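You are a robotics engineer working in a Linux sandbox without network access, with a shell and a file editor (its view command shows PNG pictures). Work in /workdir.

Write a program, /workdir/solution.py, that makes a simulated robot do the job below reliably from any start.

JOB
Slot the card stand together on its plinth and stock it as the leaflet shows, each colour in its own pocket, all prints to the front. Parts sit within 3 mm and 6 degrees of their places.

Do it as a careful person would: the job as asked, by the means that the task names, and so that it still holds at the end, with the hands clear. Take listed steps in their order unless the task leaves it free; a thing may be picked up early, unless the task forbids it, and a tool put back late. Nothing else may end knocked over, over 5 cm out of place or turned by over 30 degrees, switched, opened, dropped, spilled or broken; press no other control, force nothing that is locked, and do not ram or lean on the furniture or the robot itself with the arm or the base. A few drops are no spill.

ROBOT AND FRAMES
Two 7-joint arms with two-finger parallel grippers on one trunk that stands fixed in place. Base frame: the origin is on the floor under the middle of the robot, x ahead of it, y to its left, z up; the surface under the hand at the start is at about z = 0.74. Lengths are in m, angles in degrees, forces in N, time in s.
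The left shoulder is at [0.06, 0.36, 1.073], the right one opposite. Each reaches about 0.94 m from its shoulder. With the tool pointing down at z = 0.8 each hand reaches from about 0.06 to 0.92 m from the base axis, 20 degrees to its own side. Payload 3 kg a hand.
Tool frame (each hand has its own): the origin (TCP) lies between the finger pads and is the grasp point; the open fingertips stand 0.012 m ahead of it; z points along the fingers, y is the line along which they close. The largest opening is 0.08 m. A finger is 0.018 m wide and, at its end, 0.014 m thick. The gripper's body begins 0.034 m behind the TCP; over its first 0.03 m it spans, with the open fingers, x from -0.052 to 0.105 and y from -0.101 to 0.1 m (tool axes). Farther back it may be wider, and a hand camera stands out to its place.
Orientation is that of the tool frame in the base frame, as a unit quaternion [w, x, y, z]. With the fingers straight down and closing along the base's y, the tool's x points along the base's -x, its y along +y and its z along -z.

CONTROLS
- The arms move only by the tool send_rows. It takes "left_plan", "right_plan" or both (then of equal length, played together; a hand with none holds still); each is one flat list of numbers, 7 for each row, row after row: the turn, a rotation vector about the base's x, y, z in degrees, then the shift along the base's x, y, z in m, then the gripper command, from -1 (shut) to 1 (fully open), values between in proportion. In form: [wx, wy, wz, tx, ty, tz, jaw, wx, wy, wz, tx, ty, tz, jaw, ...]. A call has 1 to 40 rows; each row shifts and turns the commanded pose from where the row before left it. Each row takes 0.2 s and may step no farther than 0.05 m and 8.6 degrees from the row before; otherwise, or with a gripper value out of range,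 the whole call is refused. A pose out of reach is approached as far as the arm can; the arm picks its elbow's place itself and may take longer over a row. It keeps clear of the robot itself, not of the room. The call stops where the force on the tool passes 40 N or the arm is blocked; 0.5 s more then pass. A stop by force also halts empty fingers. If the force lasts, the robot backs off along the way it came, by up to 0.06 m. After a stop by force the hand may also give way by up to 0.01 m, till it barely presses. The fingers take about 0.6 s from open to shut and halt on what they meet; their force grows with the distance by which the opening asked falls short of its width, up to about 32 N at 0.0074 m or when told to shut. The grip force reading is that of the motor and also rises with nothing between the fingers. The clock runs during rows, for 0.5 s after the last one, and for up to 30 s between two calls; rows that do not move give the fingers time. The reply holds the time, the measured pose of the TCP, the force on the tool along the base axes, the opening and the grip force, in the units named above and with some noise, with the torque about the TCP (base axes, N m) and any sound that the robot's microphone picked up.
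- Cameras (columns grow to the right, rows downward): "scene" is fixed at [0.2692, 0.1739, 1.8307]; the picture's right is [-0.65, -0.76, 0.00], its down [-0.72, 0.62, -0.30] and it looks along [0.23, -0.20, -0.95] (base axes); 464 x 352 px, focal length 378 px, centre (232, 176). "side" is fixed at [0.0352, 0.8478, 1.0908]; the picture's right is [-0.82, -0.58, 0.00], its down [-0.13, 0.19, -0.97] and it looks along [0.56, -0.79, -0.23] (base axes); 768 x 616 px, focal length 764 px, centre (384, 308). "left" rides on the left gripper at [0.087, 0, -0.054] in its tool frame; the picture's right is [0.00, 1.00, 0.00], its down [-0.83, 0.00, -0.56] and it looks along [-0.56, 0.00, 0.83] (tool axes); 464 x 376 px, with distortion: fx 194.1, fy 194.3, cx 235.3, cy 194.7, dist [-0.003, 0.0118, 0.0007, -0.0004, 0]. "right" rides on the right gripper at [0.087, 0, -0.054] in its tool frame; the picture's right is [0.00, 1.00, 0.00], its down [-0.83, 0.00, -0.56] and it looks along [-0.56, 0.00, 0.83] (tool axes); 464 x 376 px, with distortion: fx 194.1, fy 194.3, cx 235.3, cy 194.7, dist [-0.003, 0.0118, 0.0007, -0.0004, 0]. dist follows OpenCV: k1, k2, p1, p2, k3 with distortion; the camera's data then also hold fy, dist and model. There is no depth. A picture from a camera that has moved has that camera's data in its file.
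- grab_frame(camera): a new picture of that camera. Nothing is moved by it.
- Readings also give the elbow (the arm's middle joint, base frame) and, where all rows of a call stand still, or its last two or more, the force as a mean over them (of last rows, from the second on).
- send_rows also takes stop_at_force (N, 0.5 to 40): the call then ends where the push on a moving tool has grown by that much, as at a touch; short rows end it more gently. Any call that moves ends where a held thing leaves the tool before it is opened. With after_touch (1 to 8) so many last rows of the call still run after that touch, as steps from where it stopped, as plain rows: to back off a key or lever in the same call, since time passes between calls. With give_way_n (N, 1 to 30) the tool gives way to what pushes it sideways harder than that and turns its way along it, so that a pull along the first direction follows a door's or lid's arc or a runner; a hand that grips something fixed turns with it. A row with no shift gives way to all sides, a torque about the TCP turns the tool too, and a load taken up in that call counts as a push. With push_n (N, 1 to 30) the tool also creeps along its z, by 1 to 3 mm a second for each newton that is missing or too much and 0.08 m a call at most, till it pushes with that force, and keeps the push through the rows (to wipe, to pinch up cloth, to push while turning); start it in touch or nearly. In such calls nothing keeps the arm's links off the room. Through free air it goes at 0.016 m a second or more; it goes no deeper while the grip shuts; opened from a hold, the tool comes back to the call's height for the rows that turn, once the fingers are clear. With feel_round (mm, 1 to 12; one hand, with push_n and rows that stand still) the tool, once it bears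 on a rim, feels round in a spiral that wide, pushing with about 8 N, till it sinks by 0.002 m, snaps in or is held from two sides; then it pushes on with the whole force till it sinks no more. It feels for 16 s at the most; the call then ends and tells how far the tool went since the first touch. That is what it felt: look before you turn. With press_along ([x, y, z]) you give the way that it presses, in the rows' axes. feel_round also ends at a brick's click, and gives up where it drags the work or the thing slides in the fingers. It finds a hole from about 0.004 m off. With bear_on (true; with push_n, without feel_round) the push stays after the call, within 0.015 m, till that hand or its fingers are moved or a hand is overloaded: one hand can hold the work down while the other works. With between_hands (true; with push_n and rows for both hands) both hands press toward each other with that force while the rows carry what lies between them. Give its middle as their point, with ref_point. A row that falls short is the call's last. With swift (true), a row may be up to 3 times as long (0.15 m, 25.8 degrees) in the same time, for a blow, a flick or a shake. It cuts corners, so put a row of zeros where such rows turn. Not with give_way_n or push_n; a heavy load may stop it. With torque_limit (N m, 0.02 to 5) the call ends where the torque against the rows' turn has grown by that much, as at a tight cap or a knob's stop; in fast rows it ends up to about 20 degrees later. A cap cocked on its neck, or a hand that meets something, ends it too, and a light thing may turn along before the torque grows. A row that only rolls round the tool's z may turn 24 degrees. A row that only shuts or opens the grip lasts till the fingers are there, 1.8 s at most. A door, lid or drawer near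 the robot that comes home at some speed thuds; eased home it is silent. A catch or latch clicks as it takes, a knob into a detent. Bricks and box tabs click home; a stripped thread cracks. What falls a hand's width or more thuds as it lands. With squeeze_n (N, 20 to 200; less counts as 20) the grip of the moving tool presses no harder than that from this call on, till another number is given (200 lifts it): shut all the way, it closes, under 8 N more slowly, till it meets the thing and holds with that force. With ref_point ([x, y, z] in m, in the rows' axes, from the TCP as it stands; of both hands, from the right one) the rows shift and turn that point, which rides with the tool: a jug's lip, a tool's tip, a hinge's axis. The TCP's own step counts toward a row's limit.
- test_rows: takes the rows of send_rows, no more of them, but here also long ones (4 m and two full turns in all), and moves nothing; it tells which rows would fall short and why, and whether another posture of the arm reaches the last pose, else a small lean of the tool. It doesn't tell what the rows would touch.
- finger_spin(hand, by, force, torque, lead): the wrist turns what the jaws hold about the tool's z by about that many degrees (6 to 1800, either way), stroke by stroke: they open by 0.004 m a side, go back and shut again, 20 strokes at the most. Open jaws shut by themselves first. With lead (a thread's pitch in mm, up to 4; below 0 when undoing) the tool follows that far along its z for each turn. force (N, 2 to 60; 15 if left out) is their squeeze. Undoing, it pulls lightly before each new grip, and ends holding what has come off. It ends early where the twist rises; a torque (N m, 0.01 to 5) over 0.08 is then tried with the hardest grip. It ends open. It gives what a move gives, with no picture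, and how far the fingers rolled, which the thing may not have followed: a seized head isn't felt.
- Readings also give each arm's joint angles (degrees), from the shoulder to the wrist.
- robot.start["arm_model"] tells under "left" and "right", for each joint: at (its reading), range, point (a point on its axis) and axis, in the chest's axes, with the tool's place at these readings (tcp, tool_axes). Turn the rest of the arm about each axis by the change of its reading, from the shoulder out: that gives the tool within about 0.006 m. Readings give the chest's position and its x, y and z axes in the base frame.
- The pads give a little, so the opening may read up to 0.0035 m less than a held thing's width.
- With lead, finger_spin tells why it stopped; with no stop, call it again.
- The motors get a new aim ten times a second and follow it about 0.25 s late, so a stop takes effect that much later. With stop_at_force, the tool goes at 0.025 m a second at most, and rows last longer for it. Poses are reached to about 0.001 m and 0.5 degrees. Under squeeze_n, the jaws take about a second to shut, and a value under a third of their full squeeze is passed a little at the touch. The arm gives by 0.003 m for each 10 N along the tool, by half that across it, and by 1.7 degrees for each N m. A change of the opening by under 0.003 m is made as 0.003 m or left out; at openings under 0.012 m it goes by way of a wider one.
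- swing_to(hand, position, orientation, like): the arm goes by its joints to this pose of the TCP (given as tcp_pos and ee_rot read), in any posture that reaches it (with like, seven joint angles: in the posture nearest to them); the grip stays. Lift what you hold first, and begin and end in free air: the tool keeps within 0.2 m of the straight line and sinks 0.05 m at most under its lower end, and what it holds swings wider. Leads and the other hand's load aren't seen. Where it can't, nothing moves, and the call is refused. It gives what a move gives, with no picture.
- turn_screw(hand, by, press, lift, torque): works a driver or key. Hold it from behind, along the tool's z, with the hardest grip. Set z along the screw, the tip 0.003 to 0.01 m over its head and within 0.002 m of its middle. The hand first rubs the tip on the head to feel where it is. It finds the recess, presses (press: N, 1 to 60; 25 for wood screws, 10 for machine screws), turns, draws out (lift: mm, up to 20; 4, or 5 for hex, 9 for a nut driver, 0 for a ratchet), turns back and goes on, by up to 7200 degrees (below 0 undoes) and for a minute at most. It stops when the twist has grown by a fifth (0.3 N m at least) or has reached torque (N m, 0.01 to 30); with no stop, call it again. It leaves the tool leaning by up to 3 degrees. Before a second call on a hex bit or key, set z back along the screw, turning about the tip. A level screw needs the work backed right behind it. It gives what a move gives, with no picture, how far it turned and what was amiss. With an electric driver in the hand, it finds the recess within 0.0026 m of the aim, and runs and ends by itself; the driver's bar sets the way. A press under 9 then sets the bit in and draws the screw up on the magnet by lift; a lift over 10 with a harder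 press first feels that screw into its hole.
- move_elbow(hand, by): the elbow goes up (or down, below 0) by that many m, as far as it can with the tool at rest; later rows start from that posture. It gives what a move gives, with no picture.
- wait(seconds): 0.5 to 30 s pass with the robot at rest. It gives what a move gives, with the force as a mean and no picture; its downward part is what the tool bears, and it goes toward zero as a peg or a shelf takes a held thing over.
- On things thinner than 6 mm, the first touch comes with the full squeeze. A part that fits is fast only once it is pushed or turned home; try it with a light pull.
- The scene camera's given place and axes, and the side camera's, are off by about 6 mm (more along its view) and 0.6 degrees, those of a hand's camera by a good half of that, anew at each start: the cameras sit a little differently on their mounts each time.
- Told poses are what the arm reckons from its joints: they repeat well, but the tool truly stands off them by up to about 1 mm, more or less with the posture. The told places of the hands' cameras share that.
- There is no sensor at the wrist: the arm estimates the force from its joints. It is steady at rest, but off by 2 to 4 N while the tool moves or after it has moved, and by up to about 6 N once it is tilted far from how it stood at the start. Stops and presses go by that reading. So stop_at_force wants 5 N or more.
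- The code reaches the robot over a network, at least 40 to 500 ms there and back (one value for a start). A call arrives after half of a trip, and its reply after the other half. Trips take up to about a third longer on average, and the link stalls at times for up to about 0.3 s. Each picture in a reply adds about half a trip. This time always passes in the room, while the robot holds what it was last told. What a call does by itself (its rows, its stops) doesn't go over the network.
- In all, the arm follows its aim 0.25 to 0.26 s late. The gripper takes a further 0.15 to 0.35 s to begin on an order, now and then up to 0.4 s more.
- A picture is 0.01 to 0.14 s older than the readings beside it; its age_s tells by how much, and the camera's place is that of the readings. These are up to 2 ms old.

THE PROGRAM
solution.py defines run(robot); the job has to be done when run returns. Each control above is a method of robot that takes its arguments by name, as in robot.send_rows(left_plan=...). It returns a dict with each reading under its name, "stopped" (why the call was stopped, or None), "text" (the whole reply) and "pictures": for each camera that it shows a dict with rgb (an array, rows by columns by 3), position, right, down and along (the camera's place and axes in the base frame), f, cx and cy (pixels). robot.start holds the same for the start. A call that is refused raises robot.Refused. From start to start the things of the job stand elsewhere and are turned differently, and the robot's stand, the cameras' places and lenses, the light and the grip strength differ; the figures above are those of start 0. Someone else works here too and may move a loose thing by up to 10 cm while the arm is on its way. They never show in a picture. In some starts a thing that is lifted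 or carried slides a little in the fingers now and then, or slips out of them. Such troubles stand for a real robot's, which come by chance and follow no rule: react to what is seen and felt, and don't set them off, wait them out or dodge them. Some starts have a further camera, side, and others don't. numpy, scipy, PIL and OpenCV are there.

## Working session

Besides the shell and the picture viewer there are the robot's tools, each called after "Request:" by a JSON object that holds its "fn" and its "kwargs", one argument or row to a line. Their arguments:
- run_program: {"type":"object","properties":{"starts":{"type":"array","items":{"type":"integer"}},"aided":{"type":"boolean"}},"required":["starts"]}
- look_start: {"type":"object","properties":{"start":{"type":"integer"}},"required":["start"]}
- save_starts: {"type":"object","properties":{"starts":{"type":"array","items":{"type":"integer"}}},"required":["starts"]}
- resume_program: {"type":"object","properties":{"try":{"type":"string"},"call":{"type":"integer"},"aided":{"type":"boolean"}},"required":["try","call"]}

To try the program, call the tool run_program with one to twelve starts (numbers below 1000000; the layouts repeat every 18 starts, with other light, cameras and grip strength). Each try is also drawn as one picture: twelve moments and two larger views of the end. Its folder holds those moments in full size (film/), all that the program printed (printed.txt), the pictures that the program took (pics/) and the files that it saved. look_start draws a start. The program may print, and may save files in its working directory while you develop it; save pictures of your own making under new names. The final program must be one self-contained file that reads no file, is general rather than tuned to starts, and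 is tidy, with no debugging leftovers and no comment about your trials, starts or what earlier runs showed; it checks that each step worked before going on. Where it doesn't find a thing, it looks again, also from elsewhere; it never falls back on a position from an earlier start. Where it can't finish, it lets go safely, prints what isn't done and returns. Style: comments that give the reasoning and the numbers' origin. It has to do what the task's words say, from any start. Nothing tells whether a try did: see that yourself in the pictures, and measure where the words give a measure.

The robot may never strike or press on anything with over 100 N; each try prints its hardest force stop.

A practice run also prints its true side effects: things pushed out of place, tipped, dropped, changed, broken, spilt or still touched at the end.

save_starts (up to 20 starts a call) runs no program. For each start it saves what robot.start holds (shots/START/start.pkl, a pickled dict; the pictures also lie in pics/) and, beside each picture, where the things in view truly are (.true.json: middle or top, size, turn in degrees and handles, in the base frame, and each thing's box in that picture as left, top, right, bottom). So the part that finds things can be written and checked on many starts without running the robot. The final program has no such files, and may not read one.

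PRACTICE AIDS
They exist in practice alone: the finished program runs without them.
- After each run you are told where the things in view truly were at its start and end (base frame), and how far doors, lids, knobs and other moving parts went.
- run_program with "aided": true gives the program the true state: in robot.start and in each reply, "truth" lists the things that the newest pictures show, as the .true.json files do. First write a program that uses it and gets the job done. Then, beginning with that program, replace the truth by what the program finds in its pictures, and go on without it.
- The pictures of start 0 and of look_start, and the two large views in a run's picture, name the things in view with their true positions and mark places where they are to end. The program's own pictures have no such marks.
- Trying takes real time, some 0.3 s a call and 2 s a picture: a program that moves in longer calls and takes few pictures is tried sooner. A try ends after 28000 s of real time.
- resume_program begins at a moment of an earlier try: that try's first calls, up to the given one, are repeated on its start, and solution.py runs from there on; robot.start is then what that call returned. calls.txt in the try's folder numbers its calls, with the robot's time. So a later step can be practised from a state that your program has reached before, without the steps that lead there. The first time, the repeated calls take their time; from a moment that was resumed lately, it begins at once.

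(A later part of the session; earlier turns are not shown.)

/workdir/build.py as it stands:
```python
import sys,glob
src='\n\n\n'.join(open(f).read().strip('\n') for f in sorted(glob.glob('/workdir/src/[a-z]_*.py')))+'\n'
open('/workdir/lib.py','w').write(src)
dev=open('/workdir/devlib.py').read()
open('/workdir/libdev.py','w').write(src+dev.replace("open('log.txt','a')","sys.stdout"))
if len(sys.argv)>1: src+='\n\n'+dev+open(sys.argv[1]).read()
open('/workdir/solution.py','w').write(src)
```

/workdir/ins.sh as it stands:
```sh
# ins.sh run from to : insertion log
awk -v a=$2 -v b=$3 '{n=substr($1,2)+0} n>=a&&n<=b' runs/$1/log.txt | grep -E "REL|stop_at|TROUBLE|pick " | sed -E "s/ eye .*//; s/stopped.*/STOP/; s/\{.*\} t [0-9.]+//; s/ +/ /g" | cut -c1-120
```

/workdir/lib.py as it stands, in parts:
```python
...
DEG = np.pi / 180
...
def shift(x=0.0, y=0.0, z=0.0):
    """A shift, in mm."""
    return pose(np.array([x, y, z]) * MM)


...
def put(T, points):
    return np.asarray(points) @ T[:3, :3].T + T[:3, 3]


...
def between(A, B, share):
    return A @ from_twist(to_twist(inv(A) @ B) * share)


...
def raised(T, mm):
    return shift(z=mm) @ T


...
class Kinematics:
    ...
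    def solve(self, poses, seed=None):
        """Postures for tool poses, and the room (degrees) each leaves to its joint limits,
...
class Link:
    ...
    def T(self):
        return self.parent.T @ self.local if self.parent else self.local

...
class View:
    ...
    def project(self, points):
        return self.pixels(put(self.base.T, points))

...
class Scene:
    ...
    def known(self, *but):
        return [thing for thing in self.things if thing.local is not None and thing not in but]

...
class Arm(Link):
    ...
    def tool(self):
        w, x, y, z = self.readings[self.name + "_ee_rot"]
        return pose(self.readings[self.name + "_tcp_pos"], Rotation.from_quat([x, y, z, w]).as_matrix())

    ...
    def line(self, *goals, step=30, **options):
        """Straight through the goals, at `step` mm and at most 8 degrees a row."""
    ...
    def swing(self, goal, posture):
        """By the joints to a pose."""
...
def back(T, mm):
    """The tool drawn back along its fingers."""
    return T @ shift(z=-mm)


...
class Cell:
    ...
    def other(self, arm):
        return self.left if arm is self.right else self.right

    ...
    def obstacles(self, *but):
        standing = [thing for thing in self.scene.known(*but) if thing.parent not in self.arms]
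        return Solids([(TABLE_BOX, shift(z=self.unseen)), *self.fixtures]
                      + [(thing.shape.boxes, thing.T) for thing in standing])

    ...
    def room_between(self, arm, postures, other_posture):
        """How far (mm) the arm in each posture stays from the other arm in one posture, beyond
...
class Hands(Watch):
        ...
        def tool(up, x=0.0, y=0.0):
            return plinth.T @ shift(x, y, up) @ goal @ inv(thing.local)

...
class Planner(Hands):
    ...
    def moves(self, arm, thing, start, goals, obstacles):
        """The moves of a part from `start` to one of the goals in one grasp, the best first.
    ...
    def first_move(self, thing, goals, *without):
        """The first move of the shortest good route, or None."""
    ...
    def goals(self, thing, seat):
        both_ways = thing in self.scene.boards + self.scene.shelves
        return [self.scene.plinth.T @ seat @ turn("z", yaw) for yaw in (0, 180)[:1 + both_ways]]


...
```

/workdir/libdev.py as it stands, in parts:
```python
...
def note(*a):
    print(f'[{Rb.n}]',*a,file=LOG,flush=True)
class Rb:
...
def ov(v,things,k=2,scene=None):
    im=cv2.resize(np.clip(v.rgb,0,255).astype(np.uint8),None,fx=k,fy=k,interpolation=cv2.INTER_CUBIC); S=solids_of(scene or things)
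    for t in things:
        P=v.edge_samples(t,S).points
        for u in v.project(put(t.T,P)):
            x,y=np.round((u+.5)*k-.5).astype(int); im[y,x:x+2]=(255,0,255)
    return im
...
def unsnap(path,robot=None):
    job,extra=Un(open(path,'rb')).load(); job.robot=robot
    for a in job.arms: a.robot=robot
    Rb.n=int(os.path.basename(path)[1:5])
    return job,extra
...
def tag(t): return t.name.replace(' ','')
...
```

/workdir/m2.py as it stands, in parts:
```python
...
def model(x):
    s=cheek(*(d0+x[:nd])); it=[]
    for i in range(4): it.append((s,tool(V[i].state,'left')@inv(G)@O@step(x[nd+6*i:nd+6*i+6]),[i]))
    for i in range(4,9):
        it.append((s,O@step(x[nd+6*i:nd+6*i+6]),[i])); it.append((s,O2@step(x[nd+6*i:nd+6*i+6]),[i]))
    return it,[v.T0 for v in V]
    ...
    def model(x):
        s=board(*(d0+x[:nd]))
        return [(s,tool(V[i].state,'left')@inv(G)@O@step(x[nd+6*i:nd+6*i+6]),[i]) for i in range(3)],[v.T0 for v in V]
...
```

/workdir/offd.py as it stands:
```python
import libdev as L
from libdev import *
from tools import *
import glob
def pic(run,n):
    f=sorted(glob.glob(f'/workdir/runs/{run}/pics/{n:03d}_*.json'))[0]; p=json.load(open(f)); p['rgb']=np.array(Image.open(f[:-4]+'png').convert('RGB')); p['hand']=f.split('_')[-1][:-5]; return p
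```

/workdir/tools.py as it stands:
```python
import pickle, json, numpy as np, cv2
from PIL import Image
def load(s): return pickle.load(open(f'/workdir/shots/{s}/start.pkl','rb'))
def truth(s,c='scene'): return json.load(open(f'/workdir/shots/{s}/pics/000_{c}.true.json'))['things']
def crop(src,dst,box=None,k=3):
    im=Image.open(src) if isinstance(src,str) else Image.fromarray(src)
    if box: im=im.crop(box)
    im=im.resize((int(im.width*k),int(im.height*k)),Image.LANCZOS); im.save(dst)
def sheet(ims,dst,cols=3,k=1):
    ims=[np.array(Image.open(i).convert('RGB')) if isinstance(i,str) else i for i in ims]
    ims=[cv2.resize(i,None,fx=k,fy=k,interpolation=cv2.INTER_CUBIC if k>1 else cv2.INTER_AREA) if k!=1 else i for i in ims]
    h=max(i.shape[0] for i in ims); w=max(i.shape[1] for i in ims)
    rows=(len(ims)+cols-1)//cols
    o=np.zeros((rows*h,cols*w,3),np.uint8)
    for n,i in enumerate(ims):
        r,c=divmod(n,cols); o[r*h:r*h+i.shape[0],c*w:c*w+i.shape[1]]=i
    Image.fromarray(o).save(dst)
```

View /workdir/v/a.png

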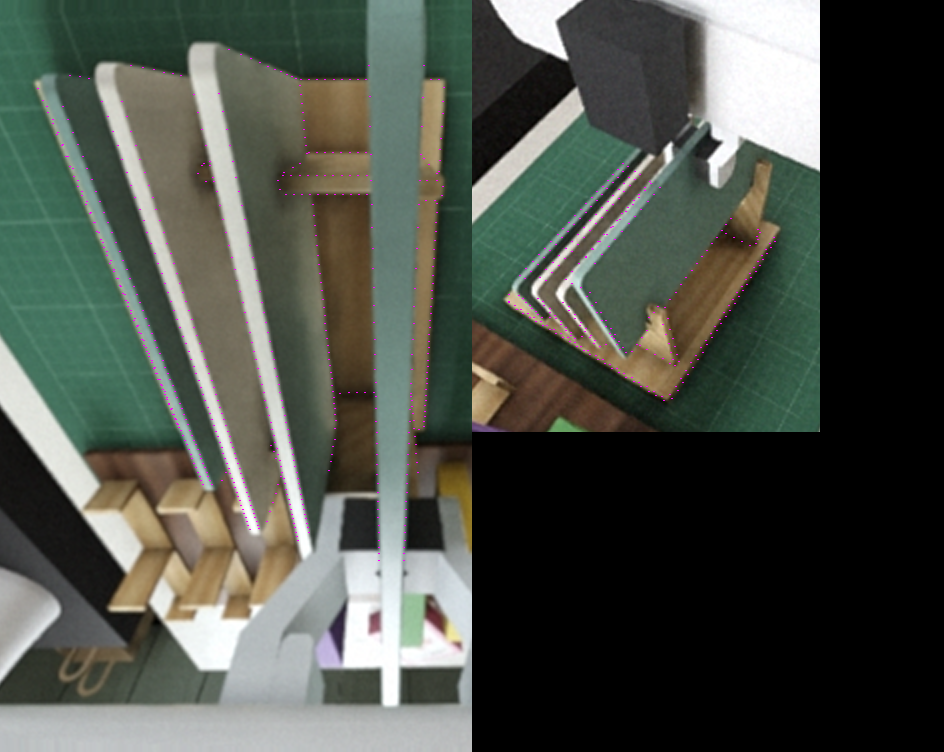

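```bash
cd /workdir && sh() { awk -v a=$2 -v b=$3 '{n=substr($1,2)+0} n>=a&&n<=b' runs/$1/log.txt | grep -vE "swing|send_" | sed -E "s/ eye .*//; s/ +/ /g" | cut -c1-${4:-150}; }; sh 018_start27 378 385; sh 018_start25 481 487; echo; sh 018_start21 1120 1150; echo;  sh 018_start25 545 563; sh 018_start30 430 447
```

```text
[381] fit 2 plinth:0.99/324 shelf 3:0.99/87 board 1:0.99/261 board 2:0.99/139 board 3:0.97/120 board 4:1.00/118 cheek 1:1.00/37 cheek 2:0.97/32 shelf 
[381] REL shelf 3 [-0.23 -0.27 -0.05 0.05 -0.01 -0.03]
[381] ADVANCE price sign
[381] inspect price sign left
[383] fit 1 rack:1.00/128 price sign:0.75/51 | rack[-0.93 -0.39 -0.26 -0.01 -0.02 -0.02]
[383] fit 1 price sign:0.90/51 | price sign[ 0.06 0.61 -0.18 -0.18 -0.03 -0.09]
[383] pick price sign left cost 1.6 w 70 open 80 at [ 0. 0. 34.] dir [ 0. -0.26 -0.97] lean [-0.26 0.04 -0.96]
[385] fit 1 price sign:0.26/66 | price sign[-0.24 -0.69 -0.02 0.13 -0.06 0.03]
[385] TROUBLE in pick : the price sign has been moved
[385] RECOVER
[385] ADVANCE price sign
[385] inspect price sign left
[485] fit 1 rack:0.99/192 price sign:0.82/40 | rack[-1.97 -4.61 0.1 -0.04 0. 0.52]
[485] fit 1 price sign:0.85/40 | price sign[-0.21 0.39 0.03 -0.09 -0.04 -0. ]
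[485] pick price sign right cost 2.7 w 70 open 80 at [ 0. 0. 34.] dir [-0. 0.26 -0.97] lean [ 0.25 0.06 -0.97]
[487] fit 1 price sign:0.30/37 | price sign[-0.34 0.15 0. -0.03 -0.07 -0.05]
[487] TROUBLE in pick : the price sign has been moved
[487] RECOVER
[487] ADVANCE price sign
[487] inspect price sign right

[1122] fit 1 price sign:0.78/65 | price sign[ 0.03 -0.49 0.02 0.17 0.14 0.3 ]
[1122] fit 2 price sign:0.78/119 | price sign[-0.32 -0.03 -0.2 0.05 -0.07 0.12]
[1127] SETDOWN price sign [ 0.32 -0.22 0.75] [0. 0. 1.]
[1130] FINDHAND
[1130] fit 1 price sign:0.76/112 | price sign[-0.11 -1.64 -4.13 4.69 0.38 0.39]
[1130] fit 1 price sign:0.76/112 | price sign[-0.1 -6.27 -3.7 -2.21 0.37 0.38]
[1130] fit 1 price sign:0.44/122 | price sign[-0.1 -0.4 3.15 -4.67 0.35 0.5 ]
[1130] fit 1 price sign:0.78/110 | price sign[ -0.12 -5.38 -10.07 7.06 0.43 0.34]
[1130] fit 1 price sign:0.35/117 | price sign[ 0.09 1.63 1.89 -2.74 -0.13 -0.14]
[1130] fit 1 price sign:0.44/108 | price sign[ 0.01 -3.98 -1.54 -0.27 0.05 0.05]
[1130] fit 1 price sign:0.36/106 | price sign[-0.04 -3.93 -3.22 3.65 0.14 0.15]
[1130] fit 1 price sign:0.26/117 | price sign[ 0.04 -1.81 -1.13 -1.42 0.01 0. ]
[1134] ADVANCE price sign
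[1134] inspect price sign right
[1140] fit 2 price sign:0.62/97 | price sign[ 0.17 1.71 -1.06 1.2 0.61 0.98]
[1140] fit 2 green pack:1.00/47 | green pack[-0.35 0.04 -0.23 -0.44 0.18 0.49]
[1140] fit 2 blue pack:0.65/17 | blue pack[-0.08 2.86 0.3 1.76 -0.16 3.18]
[1140] fit 2 purple pack:0.94/132 | purple pack[-0.12 0.77 -0.43 -0.02 -0.02 -0.03]
[1140] pick price sign right cost 2.3 w 70 open 80 at [ 0. 0. 34.] dir [ 0. 0.42 -0.91] lean [-0.37 -0.24 -0.9 ]
[1144] fit 1 price sign:0.25/73 | price sign[ 1.05 0.04 -1.01 0.36 0.43 -0.43]
[1144] TROUBLE in pick : the price sign has been moved
[1144] RECOVER
[1144] ADVANCE price sign
[1144] inspect price sign right
[1149] fit 2 price sign:0.52/97 | price sign[ 0.42 -0.49 -2.26 -1.26 0.91 -0.76]
[1149] SEARCH price sign

[545] fit 1 pink pack:0.99/73 | pink pack[-1.61 -0.34 0.28 0.47 0.23 0.23]
[545] fit 3 pink pack:0.85/276 | pink pack[ 1.23 0.35 -0.1 -0.39 -0.93 -0.1 ]
[550] heights (np.int64(66), np.int64(30))
[562] fit 2 plinth:0.98/176 pink pack:0.81/119 price sign:1.00/56 board 1:1.00/56 board 2:1.00/77 board 3:1.00/212 board 4:0.98/216 cheek 1:1.00/10 ch
[562] FINDHAND
[562] fit 2 pink pack:0.82/119 | pink pack[-0.06 0.03 -0.08 0.06 -0. 0.08]
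[562] fit 2 pink pack:0.73/126 | pink pack[-2.84 -0.15 -1.07 -0.08 3.8 0.12]
[562] fit 2 pink pack:0.80/126 | pink pack[ 6.09 0.05 -0.01 0.09 -6.99 0.07]
[562] fit 2 pink pack:0.71/120 | pink pack[-2.79 -0.1 1.32 -0.04 2.52 0.15]
[562] fit 2 pink pack:0.80/126 | pink pack[ 4.9 0.04 -0.08 0.11 -0.01 0.07]
[562] fit 2 pink pack:0.71/128 | pink pack[0. 0.04 4.78 0.1 0.24 0.1 ]
[562] fit 2 pink pack:0.61/121 | pink pack[-0.52 -0.04 6.01 0.16 1.23 0.2 ]
[562] fit 2 pink pack:0.82/124 | pink pack[ 0.18 -0.01 -3.66 0. 0.07 0.11]
[562] fit 2 plinth:0.98/176 pink pack:0.83/125 price sign:1.00/56 board 1:0.98/53 board 2:1.00/77 board 3:1.00/212 board 4:0.98/216 cheek 1:1.00/10 ch
[562] REL pink pack [-2.05 0.4 79.75 0.07 0.83 -0.16]
[562] writing pink pack 30 0.05
[562] writing pink pack -30 0.05
[562] TROUBLE in insert : the pink pack is the wrong way round
[562] RECOVER
[563] ADVANCE pink pack
[563] SETDOWN pink pack [0.59 0.17 0.79] [0. 0. 1.]
[430] fit 2 pink pack:0.99/210 | pink pack[-0.01 1.23 -0.1 0.24 0.17 0.17]
[430] writing pink pack 30 0.26
[430] writing pink pack -30 -0.02
[430] fit 2 shelf 2:1.00/21 | shelf 2[ 0.09 0.05 0.11 -0.03 0.24 -0.18]
[430] fit 2 red pack:0.92/226 | red pack[-0.2 0.05 0.37 -0.74 0.23 -0.53]
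[430] fit 2 yellow pack:1.00/88 | yellow pack[-0.05 0.52 0.25 0.09 -0.25 -0.66]
[430] fit 2 blue pack:0.92/231 | blue pack[ 0.75 0.71 0.16 0.28 -0.04 -0.05]
[430] pick pink pack right cost 2.3 w 24 open 42 at [ 0. 0. 49.5] dir [-0. 0. -1.] lean [ 0. -0. -1.]
[432] fit 1 pink pack:0.99/77 | pink pack[-0.28 -0.43 -0.17 -0.06 0.08 0.04]
[432] fit 3 pink pack:0.98/288 | pink pack[ 0.26 0.28 0.3 0.17 -0.09 -0. ]
[437] heights (np.int64(66), np.int64(30))
[447] fit 2 plinth:0.99/159 pink pack:0.76/130 price sign:0.98/59 board 1:1.00/58 board 2:0.97/77 board 3:0.98/200 board 4:0.99/281 cheek 1:0.97/32 ch
[447] FINDHAND
[447] fit 2 pink pack:0.75/132 | pink pack[-0.06 0.04 0.02 0.14 0.05 0.04]
[447] fit 2 pink pack:0.60/120 | pink pack[-4.78 -0.02 -2.25 0.21 3.16 -0.19]
[447] fit 2 pink pack:0.86/122 | pink pack[ 3.95 -0.14 -1. 0.28 -5.37 0.2 ]
[447] fit 2 pink pack:0.76/127 | pink pack[-3.06 -0.02 0.03 0.03 2.81 -0.47]
[447] fit 2 pink pack:0.83/126 | pink pack[ 3.59 -0.09 -0.91 0.28 0.37 0.07]
[447] fit 2 pink pack:0.84/129 | pink pack[-1.04 -0.08 2.97 0.27 -0.57 0.06]
[447] fit 2 pink pack:0.66/122 | pink pack[-0.95 0.04 5.86 0.13 0.62 0.1 ]
[447] fit 2 pink pack:0.65/129 | pink pack[-0.53 -0.08 -3.64 0.28 -0.93 0.03]
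[447] fit 2 plinth:0.99/159 pink pack:0.86/124 price sign:0.98/59 board 1:1.00/74 board 2:0.95/83 board 3:0.98/200 board 4:0.99/281 cheek 1:0.94/32 ch
[447] REL pink pack [-2.91 -0.43 80.44 0.31 0.74 0.21]
[447] writing pink pack 30 0.05
[447] writing pink pack -30 0.05
[447] TROUBLE in insert : the pink pack is the wrong way round
[447] RECOVER
```

```bash
cd /workdir && cat > vv.py <<'E'
# vv.py "run:call:k,..." : crops round the snapshot's thing, plain and overlaid
from offd import *
import sys
ims=[]
for spec in sys.argv[1].split(','):
    r,c,k=spec.split(':'); k=float(k)
    f=glob.glob(f'runs/{r}/s{int(c):04d}_[mif]_*.pkl')[0]
    J,V=unsnap(f); S=J.scene; t=next(t for t in S.things if tag(t)==f.split('_')[-1][:-4])
    for v in V:
        u=v.project(put(t.T,t.shape.corners)); a=(np.clip(u.min(0)-18,0,v.size)*k).astype(int); b=(np.clip(u.max(0)+18,0,v.size)*k).astype(int)
        im=ov(v,[t],k,S.known())[a[1]:b[1],a[0]:b[0]]
        if im.size: ims+=[im[:420,:420]]
sheet(ims,'v/a.png',min(len(ims),4)); print(Image.open('v/a.png').size)
E
python vv.py 018_start27:383:3,018_start21:1140:3,018_start27:419:2,018_start25:562:2.5
```

```text
(1584, 840)
```

View /workdir/v/a.png

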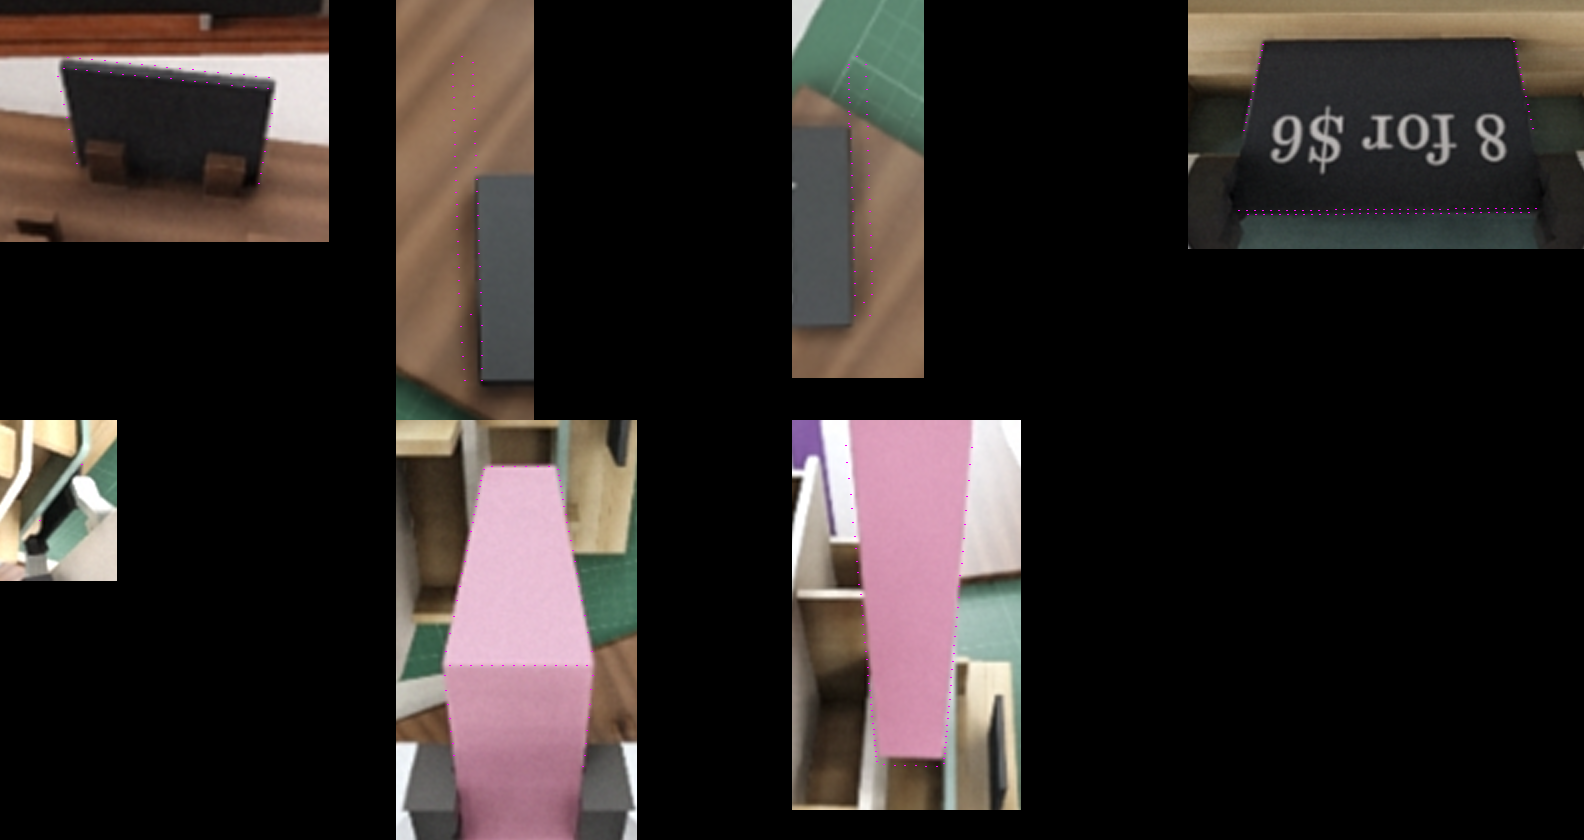

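```bash
cd /workdir && bash ins.sh 018_start23 84 97; bash ins.sh 018_start30 452 466; grep -E "^\[32[0-6]\]" runs/018_start18/log.txt | grep -vE " fit " | sed -E 's/F \[[^]]*\]//' | cut -c1-170 | head -12; cat > t7.py <<'E'
from offd import *
import sys
L.note=lambda *a:None
for r,c in (('018_start18','shelf3'),('018_start26','shelf3'),('018_start26','pricesign')):
    J,_=unsnap(sorted(glob.glob(f'runs/{r}/s*_adv_{c}.pkl'))[0]); S=J.scene; t=next(t for t in S.things if tag(t)==c)
    ob=J.obstacles(t); print(r,t.T[:3,3],t.T[2,:3])
    for arm in J.arms:
        M=J.moves(arm,t,t.T,J.goals(t,J.cur),ob)
        if M:
            m=M[0]; G=t.T@m.grasp.T; q,re=arm.model.solve(G); Q,re=arm.model.solve([raised(back(G,55),l) for l in (0,25,55,90,130,180,240)],q[0])
            print(' ',arm.name,round(m.cost,1),G[:3,2],q[0]/DEG,re,J.room_between(arm,Q,J.parked[J.other(arm)]))
    m=J.first_move(t,J.goals(t,J.cur)); print('  first',m.arm.name,m.cost,m.goal[:3,3])
E
python t7.py
```

```text
[86] send_ l 8 [575.5 278.4 834.5] F [-0.3, 1.1, -0.9] gap 22.7 
[95] REL cheek 2 [-0.5 -1.54 32.39 -0.05 -0.01 -0.2 ]
[97] send_ l 1 [505.6 54.9 847.9] F [1.3, 1.5, 0.9] gap 3.8 STOP
[97] TROUBLE in insert : the cheek 2 met something above its place
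[457] REL pink pack [-2.99 -0.33 81.42 0.26 0.23 0.35]
[457] TROUBLE in insert : the pink pack is the wrong way round
[464] REL pink pack [-2.66 0.22 81.59 -0.12 1.26 -0.09]
[466] send_ r 7 [539.9 17.8 939.5] F [-1.6, 1.7, 1.2] gap 23.1 STOP
[466] TROUBLE in insert : the pink pack met something above its place
[320]   pick shelf 3 left cost 3.2 w 5 open 23 at [ 0.  0. 58.] dir [-0.   -0.21 -0.98] lean [ 0.11  0.01 -0.99]
[321]   REFUSED swing_to it found no way there; nothing moved
[322]   REFUSED swing_to it found no way there; nothing moved
[323]    swing l 0  t 554.9 [ 529.3   28.  1032.6]  gap 79.9 
[324]    swing l 0  t 557.8 [ 450.4  359.6 1099.9]  gap 79.9 
[325]    swing l 0  t 560.2 [ 533.8   11.9 1033.8]  gap 79.9 
[326]   REFUSED swing_to it found no way there; nothing moved
[326] TROUBLE in pick : there is no free way for the left hand
[326] RECOVER
[326] ADVANCE shelf 3
[326]   inspect shelf 3 left
018_start18 [ 0.31 -0.32  0.74] [0.   0.27 0.96]
  left 3.2 [ 0.07  0.   -1.  ] [  72.17   50.62   -0.37   82.87   -4.66   45.59 -101.96] [54.17 54.39 53.96 52.86 50.75 46.73 39.44] [31.82 31.53 34.78 40.   34.3  34.05 30.21]
  first left 3.2193020496332805 [ 0.49 -0.04  0.78]
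018_start26 [ 0.29 -0.31  0.75] [-0.   -0.03  1.  ]
  left 3.2 [-0.24 -0.   -0.97] [  67.83   50.09    0.89   81.61   14.96   54.13 -119.73] [50.8  50.69 50.09 48.76 46.34 41.79 33.41] [40. 40. 40. 40. 40. 40. 40.]
  right 3.4 [-0.4  -0.01 -0.92] [  11.33    1.48    0.06  168.91    7.54   33.14 -177.06] [ 7.91  8.1   8.88 10.53 13.3  17.9  24.81] [40. 40. 40. 40. 40. 40. 40.]
  first left 3.2116099914541865 [0.43 0.04 0.78]
018_start26 [0.32 0.37 0.75] [-0.  0.  1.]
  right 3.5 [ 0.  0. -1.] [70.38 64.6  -0.   57.49 -0.03 57.87 71.58] [29.64 29.76 29.22 27.6  24.24 16.63 -1.  ] [40.   40.   40.   40.   40.   39.92 40.  ]
  first right 3.5430350037144267 [0.38 0.04 0.74]
```

```bash
cd /workdir && awk '/^\[112[7-9]\]|^\[113[0-4]\]/' runs/018_start21/log.txt | grep -E "send|swin" | sed -E "s/stopped.*/STOP/" | cut -c1-150; grep -c . runs/018_start18/calls.txt; sed -n '319,324p' runs/018_start18/calls.txt; cat > x5.py <<'E'
import glob
def run(robot):
    f=sorted(glob.glob('/workdir/runs/018_start18/s*_adv_shelf3.pkl'))[0]
    rb=Rb(robot); J,V=unsnap(f,rb); J.readings.update(robot.start); S=J.scene; t=S.shelves[2]; arm=J.left
    for a in J.arms: a.aim=a.tool
    m=J.first_move(t,J.goals(t,J.cur)); G=t.T@m.grasp.T; note(arm.tool[:3,3],J.right.tool[:3,3])
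    def test(tag,*goals):
        plan=[]; A=arm.aim
        for B in goals:
            plan+=[*Rotation.from_matrix(B[:3,:3]@A[:3,:3].T).as_rotvec(degrees=True),*(B[:3,3]-A[:3,3]),1]; A=B
        try: r=robot.test_rows(left_plan=[float(x) for x in plan]); note(tag,r['text'][:700])
        except robot.Refused as e: note(tag,'REF',e)
    test('line',*[between(arm.aim,raised(back(G,55),60),s) for s in np.linspace(.1,1,10)],back(G,55),G)
    for dx in (0,15,30,45,60,90):
        T=shift(dx)@back(G,55); q,_=arm.model.solve(T)
        try: arm.swing(T,q[0]); note('ok',dx,J.room_between(arm,q,J.right.joints)); break
        except NoWay: note('no',dx,J.room_between(arm,q,J.right.joints))
    try: arm.line(back(G,55),step=10)
    except Trouble as e: note(e)
E
python build.py x5.py
```

```text
[1127]    send_ r 5  t 1735.5 [317.  248.5 826.9] F [2.0, -0.9, -1.2] gap 70.1 
[1128]    swing r 0  t 1738.8 [ 319.9 -225.8  987.1] F [0.6, 0.3, -0.6] gap 70.1 
[1129]    send_ r 5  t 1740.6 [ 319.7 -224.5  807.4] F [1.7, -1.0, 0.6] gap 70.1 
[1131]    send_ r 1  t 1742.3 [ 316.  -227.8  797.6] F [0.0, -0.6, -0.1] gap 70.1 
[1132]    send_ r 7 {'stop_at_force': 6} t 1744.2 [ 316.2 -227.2  786.7] F [0.0, 0.1, 0.2] gap 70.1 STOP
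[1133]    send_ r 1  t 1745.5 [ 316.3 -227.2  786.7] F [0.1, 0.1, 0.4] gap 80.0 
[1134]    send_ r 4  t 1747.0 [ 324.5 -223.   840.5] F [-1.0, -1.9, -1.6] gap 80.0 
867
319 557.8 s swing_to
320 560.2 s swing_to
321 563.6 s swing_to
322 566.6 s swing_to
323 568.8 s swing_to
324 569.0 s grab_frame
```

```bash
cd /workdir && ls && wc -l src/*.py devlib.py
```

```text
__pycache__
build.py
cal0.pkl
cal1.pkl
core0.py
data
det.sh
dev.py
devlib.py
ed.py
ins.sh
lg.sh
lib.py
libdev.py
log0.pkl
log1.pkl
m1.py
m2.py
meas.py
off.py
offd.py
par.sh
pics
runs
shots
sizes.py
smoke.py
solution.py
src
src_bak1
start0
t.py
t2.py
t3.py
t4.py
t5.py
t6.py
t7.py
t_det.py
tools.py
tr.sh
v
vm.py
vs.py
vv.py
x1.py
x2.py
x3.py
x4.py
x5.py
x_collect.py
    82 src/a_head.py
   124 src/b_parts.py
   135 src/c_body.py
   224 src/d_sight.py
   322 src/e_find.py
   100 src/f_arm.py
   235 src/g_cell.py
    47 src/h_plan.py
   136 src/i_watch.py
   404 src/j_job.py
   105 devlib.py
  1914 total
```

```bash
cd /workdir && cat src/a_head.py src/b_parts.py
```

```text
"""Slots the card stand together on its plinth and stocks it as its leaflet shows."""
import collections
import contextlib
import copy
import functools
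import itertools

import cv2
import numpy as np
from scipy.spatial.transform import Rotation

MM = 0.001
DEG = np.pi / 180
TABLE = 0.74  # height of the table top, from the task
HANDS = ("left", "right")


# ---------------------------------------------------------------- poses (4 x 4 matrices)

def pose(place=(0, 0, 0), axes=None):
    out = np.eye(4)
    out[:3, 3] = place
    if axes is not None:
        out[:3, :3] = axes
    return out


def shift(x=0.0, y=0.0, z=0.0):
    """A shift, in mm."""
    return pose(np.array([x, y, z]) * MM)


def turn(axis, degrees):
    return pose(axes=Rotation.from_euler(axis, degrees, degrees=True).as_matrix())


def inv(T):
    return np.linalg.inv(T)


def put(T, points):
    return np.asarray(points) @ T[:3, :3].T + T[:3, 3]


def from_twist(v):
    """The pose of a shift (m) and a rotation vector (rad); also for a stack of them."""
    v = np.asarray(v, float)
    out = np.zeros(v.shape[:-1] + (4, 4))
    out[..., :3, :3] = Rotation.from_rotvec(v[..., 3:].reshape(-1, 3)).as_matrix().reshape(v.shape[:-1] + (3, 3))
    out[..., :3, 3] = v[..., :3]
    out[..., 3, 3] = 1
    return out


def to_twist(T):
    return np.r_[T[:3, 3], Rotation.from_matrix(T[:3, :3]).as_rotvec()]


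def apart(A, B):
    """Distance (mm) and angle (degrees) between two poses."""
    v = to_twist(inv(A) @ B)
    return np.linalg.norm(v[:3]) / MM, np.linalg.norm(v[3:]) / DEG


def between(A, B, share):
    return A @ from_twist(to_twist(inv(A) @ B) * share)


def heading(T):
    """Direction of the x axis, seen from above, in degrees."""
    return np.arctan2(T[1, 0], T[0, 0]) / DEG


def raised(T, mm):
    return shift(z=mm) @ T


def boxes_mm(rows):
    """Boxes as (n, axis, low/high) in m, from rows [x0, x1, y0, y1, z0, z1] in mm."""
    return np.array(rows, float).reshape(-1, 3, 2) * MM


# ---------------------------------------------------------------- the parts
# Sizes are in mm, measured in close-ups of the hand cameras. In a part's own frame x points
# to the right, y to the rear and z up, as it is to stand in the finished stand.

class Shape:
    """A solid of boxes less cut-outs. `edges` holds, for each sharp edge, its two ends and
    the outward normals of the two faces that meet there."""

    def __init__(self, solid, cut=()):
        solid, cut = boxes_mm(solid), boxes_mm(cut)
        lines = [np.unique(np.round(np.r_[solid[:, a].ravel(), cut[:, a].ravel()], 8))
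                 for a in range(3)]
        middles = np.stack(np.meshgrid(*[(g[1:] + g[:-1]) / 2 for g in lines], indexing="ij"), -1)

        def inside(boxes):
            m = middles[..., None, :]
            return ((m > boxes[:, :, 0]) & (m < boxes[:, :, 1])).all(-1).any(-1)

        full = inside(solid) & ~inside(cut)
        self.hull = solid
        self.boxes = self._merge(full, lines)
        self.edges = self._sharp_edges(full, lines)
        self.low, self.high = solid[:, :, 0].min(0), solid[:, :, 1].max(0)
        self.middle = (self.low + self.high) / 2
        self.corners = self.edges[:, :2].reshape(-1, 3)

    def skin(self, pitch):
        """Points about `pitch` mm apart all over the surface, and their normals times their areas."""
        points, normals = [], []
        for box in self.boxes:
            size = box[:, 1] - box[:, 0]
            counts = np.ceil(size / (pitch * MM)).astype(int)
            for a, side in np.ndindex(3, 2):
                ticks = [box[i, 0] + (np.arange(n) + 0.5) * size[i] / n for i, n in enumerate(counts)]
                ticks[a] = box[a, side]
                face = np.stack(np.meshgrid(*ticks), -1).reshape(-1, 3)
                points.append(face)
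                normals.append(np.tile(np.eye(3)[a] * (2 * side - 1) * size.prod() / size[a] / len(face),
                                       (len(face), 1)))
        points, normals = np.concatenate(points), np.concatenate(normals)
        bare = Solids([(self.boxes, np.eye(4))]).to_points(points + np.sign(normals) * 0.2 * MM).min(1) > 0
        return points[bare], normals[bare]

    @staticmethod
    def _merge(full, lines):
        boxes, left = [], full.copy()
        for first in np.argwhere(full):
            if left[tuple(first)]:
                end = first + 1
                for a in range(3):
                    while end[a] < full.shape[a]:
                        end[a] += 1
                        if not full[tuple(map(slice, first, end))].all():
                            end[a] -= 1
                            break
                left[tuple(map(slice, first, end))] = False
                boxes.append([[lines[a][first[a]], lines[a][end[a]]] for a in range(3)])
        return np.array(boxes)

    @staticmethod
    def _sharp_edges(full, lines):
        # A grid line is an outer edge where just one of the four cells round it is solid.
        padded, edges = np.pad(full, 1), []
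        for a in range(3):
            b, c = (a + 1) % 3, (a + 2) % 3
            cells = padded.transpose(a, b, c)
            for j, k in np.ndindex(len(lines[b]), len(lines[c])):
                last = None
                for i in range(len(lines[a]) - 1):
                    four = cells[i + 1, j:j + 2, k:k + 2]
                    normals = tuple(1 - 2 * np.argwhere(four)[0]) if four.sum() == 1 else None
                    if normals and normals == last:
                        edges[-1][1, a] = lines[a][i + 1]
                    elif normals:
                        edge = np.zeros((4, 3))
                        edge[:2, a] = lines[a][i:i + 2]
                        edge[:2, b], edge[:2, c] = lines[b][j], lines[c][k]
                        edge[2, b], edge[3, c] = normals
                        edges.append(edge)
                    last = normals
        return np.array(edges)


CHEEK_X, CHEEK_Y = 70, 11  # middle of a long slot in the plinth
SIGN_Y = -74               # middle of the short slot
SLOT, SLOT_DEPTH = 2.9, 11  # half the width of every slot and notch; the parts are 5 mm thick
NOTCH_Y = (-54, -18, 18, 54)              # a cheek's notches, front to rear
NOTCH_FLOOR = (23.3, 23.3, 53.3, 83.3)
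STEP_TOP = (37.3, 37.3, 67.3, 97.3, 109.3)  # front post, three steps, rear post
BOARD_HEIGHT = (58, 88, 88, 99.1)
BOARD_NOTCH = 10


def board_shape(height):
    shape = Shape([[-98, 98, -2.5, 2.5, 0, height]],
                  [[x - SLOT, x + SLOT, -2.5, 2.5, 0, BOARD_NOTCH] for x in (-CHEEK_X, CHEEK_X)])
    # The top corners are rounded over 6 mm, so no edge runs into them.
    ends = shape.edges[:, :2]
    corner = (abs(ends[..., 0]) > 97 * MM) & (ends[..., 2] > (height - 1) * MM)
    along = np.sign(ends[:, ::-1] - ends)
    ends += along * corner[..., None] * 6 * MM
    shape.edges = shape.edges[~(corner.all(1) & (along[:, 0, 1] != 0))]
    return shape


PLINTH = Shape([[-100, 100, -89, 89, -16, 0]],
               [[x - SLOT, x + SLOT, CHEEK_Y - 68.4, CHEEK_Y + 68.4, -SLOT_DEPTH, 0]
                for x in (-CHEEK_X, CHEEK_X)]
               + [[-35.4, 35.4, SIGN_Y - SLOT, SIGN_Y + SLOT, -SLOT_DEPTH, 0]])
CHEEK = Shape([[-2.5, 2.5, a, b, 0, top]
               for a, b, top in zip((-68,) + NOTCH_Y, NOTCH_Y + (68,), STEP_TOP)],
              [[-2.5, 2.5, y - SLOT, y + SLOT, floor, 110] for y, floor in zip(NOTCH_Y, NOTCH_FLOOR)])
BOARDS = [board_shape(height) for height in BOARD_HEIGHT]
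SIGN = Shape([[-35, 35, -2.5, 2.5, 0, 44]])
SHELF = Shape([[-90.5, 90.5, -14.7, 14.7, 0, 5], [-2.5, 2.5, -14.7, 14.7, 0, 60],
               [-90.5, -85.5, -14.7, 14.7, 0, 30], [85.5, 90.5, -14.7, 14.7, 0, 30]])
PACK = Shape([[-38, 38, -12, 12, -50, 50]])  # the print is on the face y = -12
RACK = Shape([[-118, 118, -158, 158, 0, 8]])  # holds the flat parts upright between low posts
TRAY = Shape([[-120, 120, -162.5, 162.5, 0, 8]])
# The leaflet's face is y = 0 and leans back by 30 degrees; the box takes in its prop as well.
LEAFLET = Shape([[-211, 211, 0, 90, 0, 300]])
MAP_CELLS = [(x, z) for z in (35, 49, 63) for x in (85, 118)]  # front left ... rear right
```

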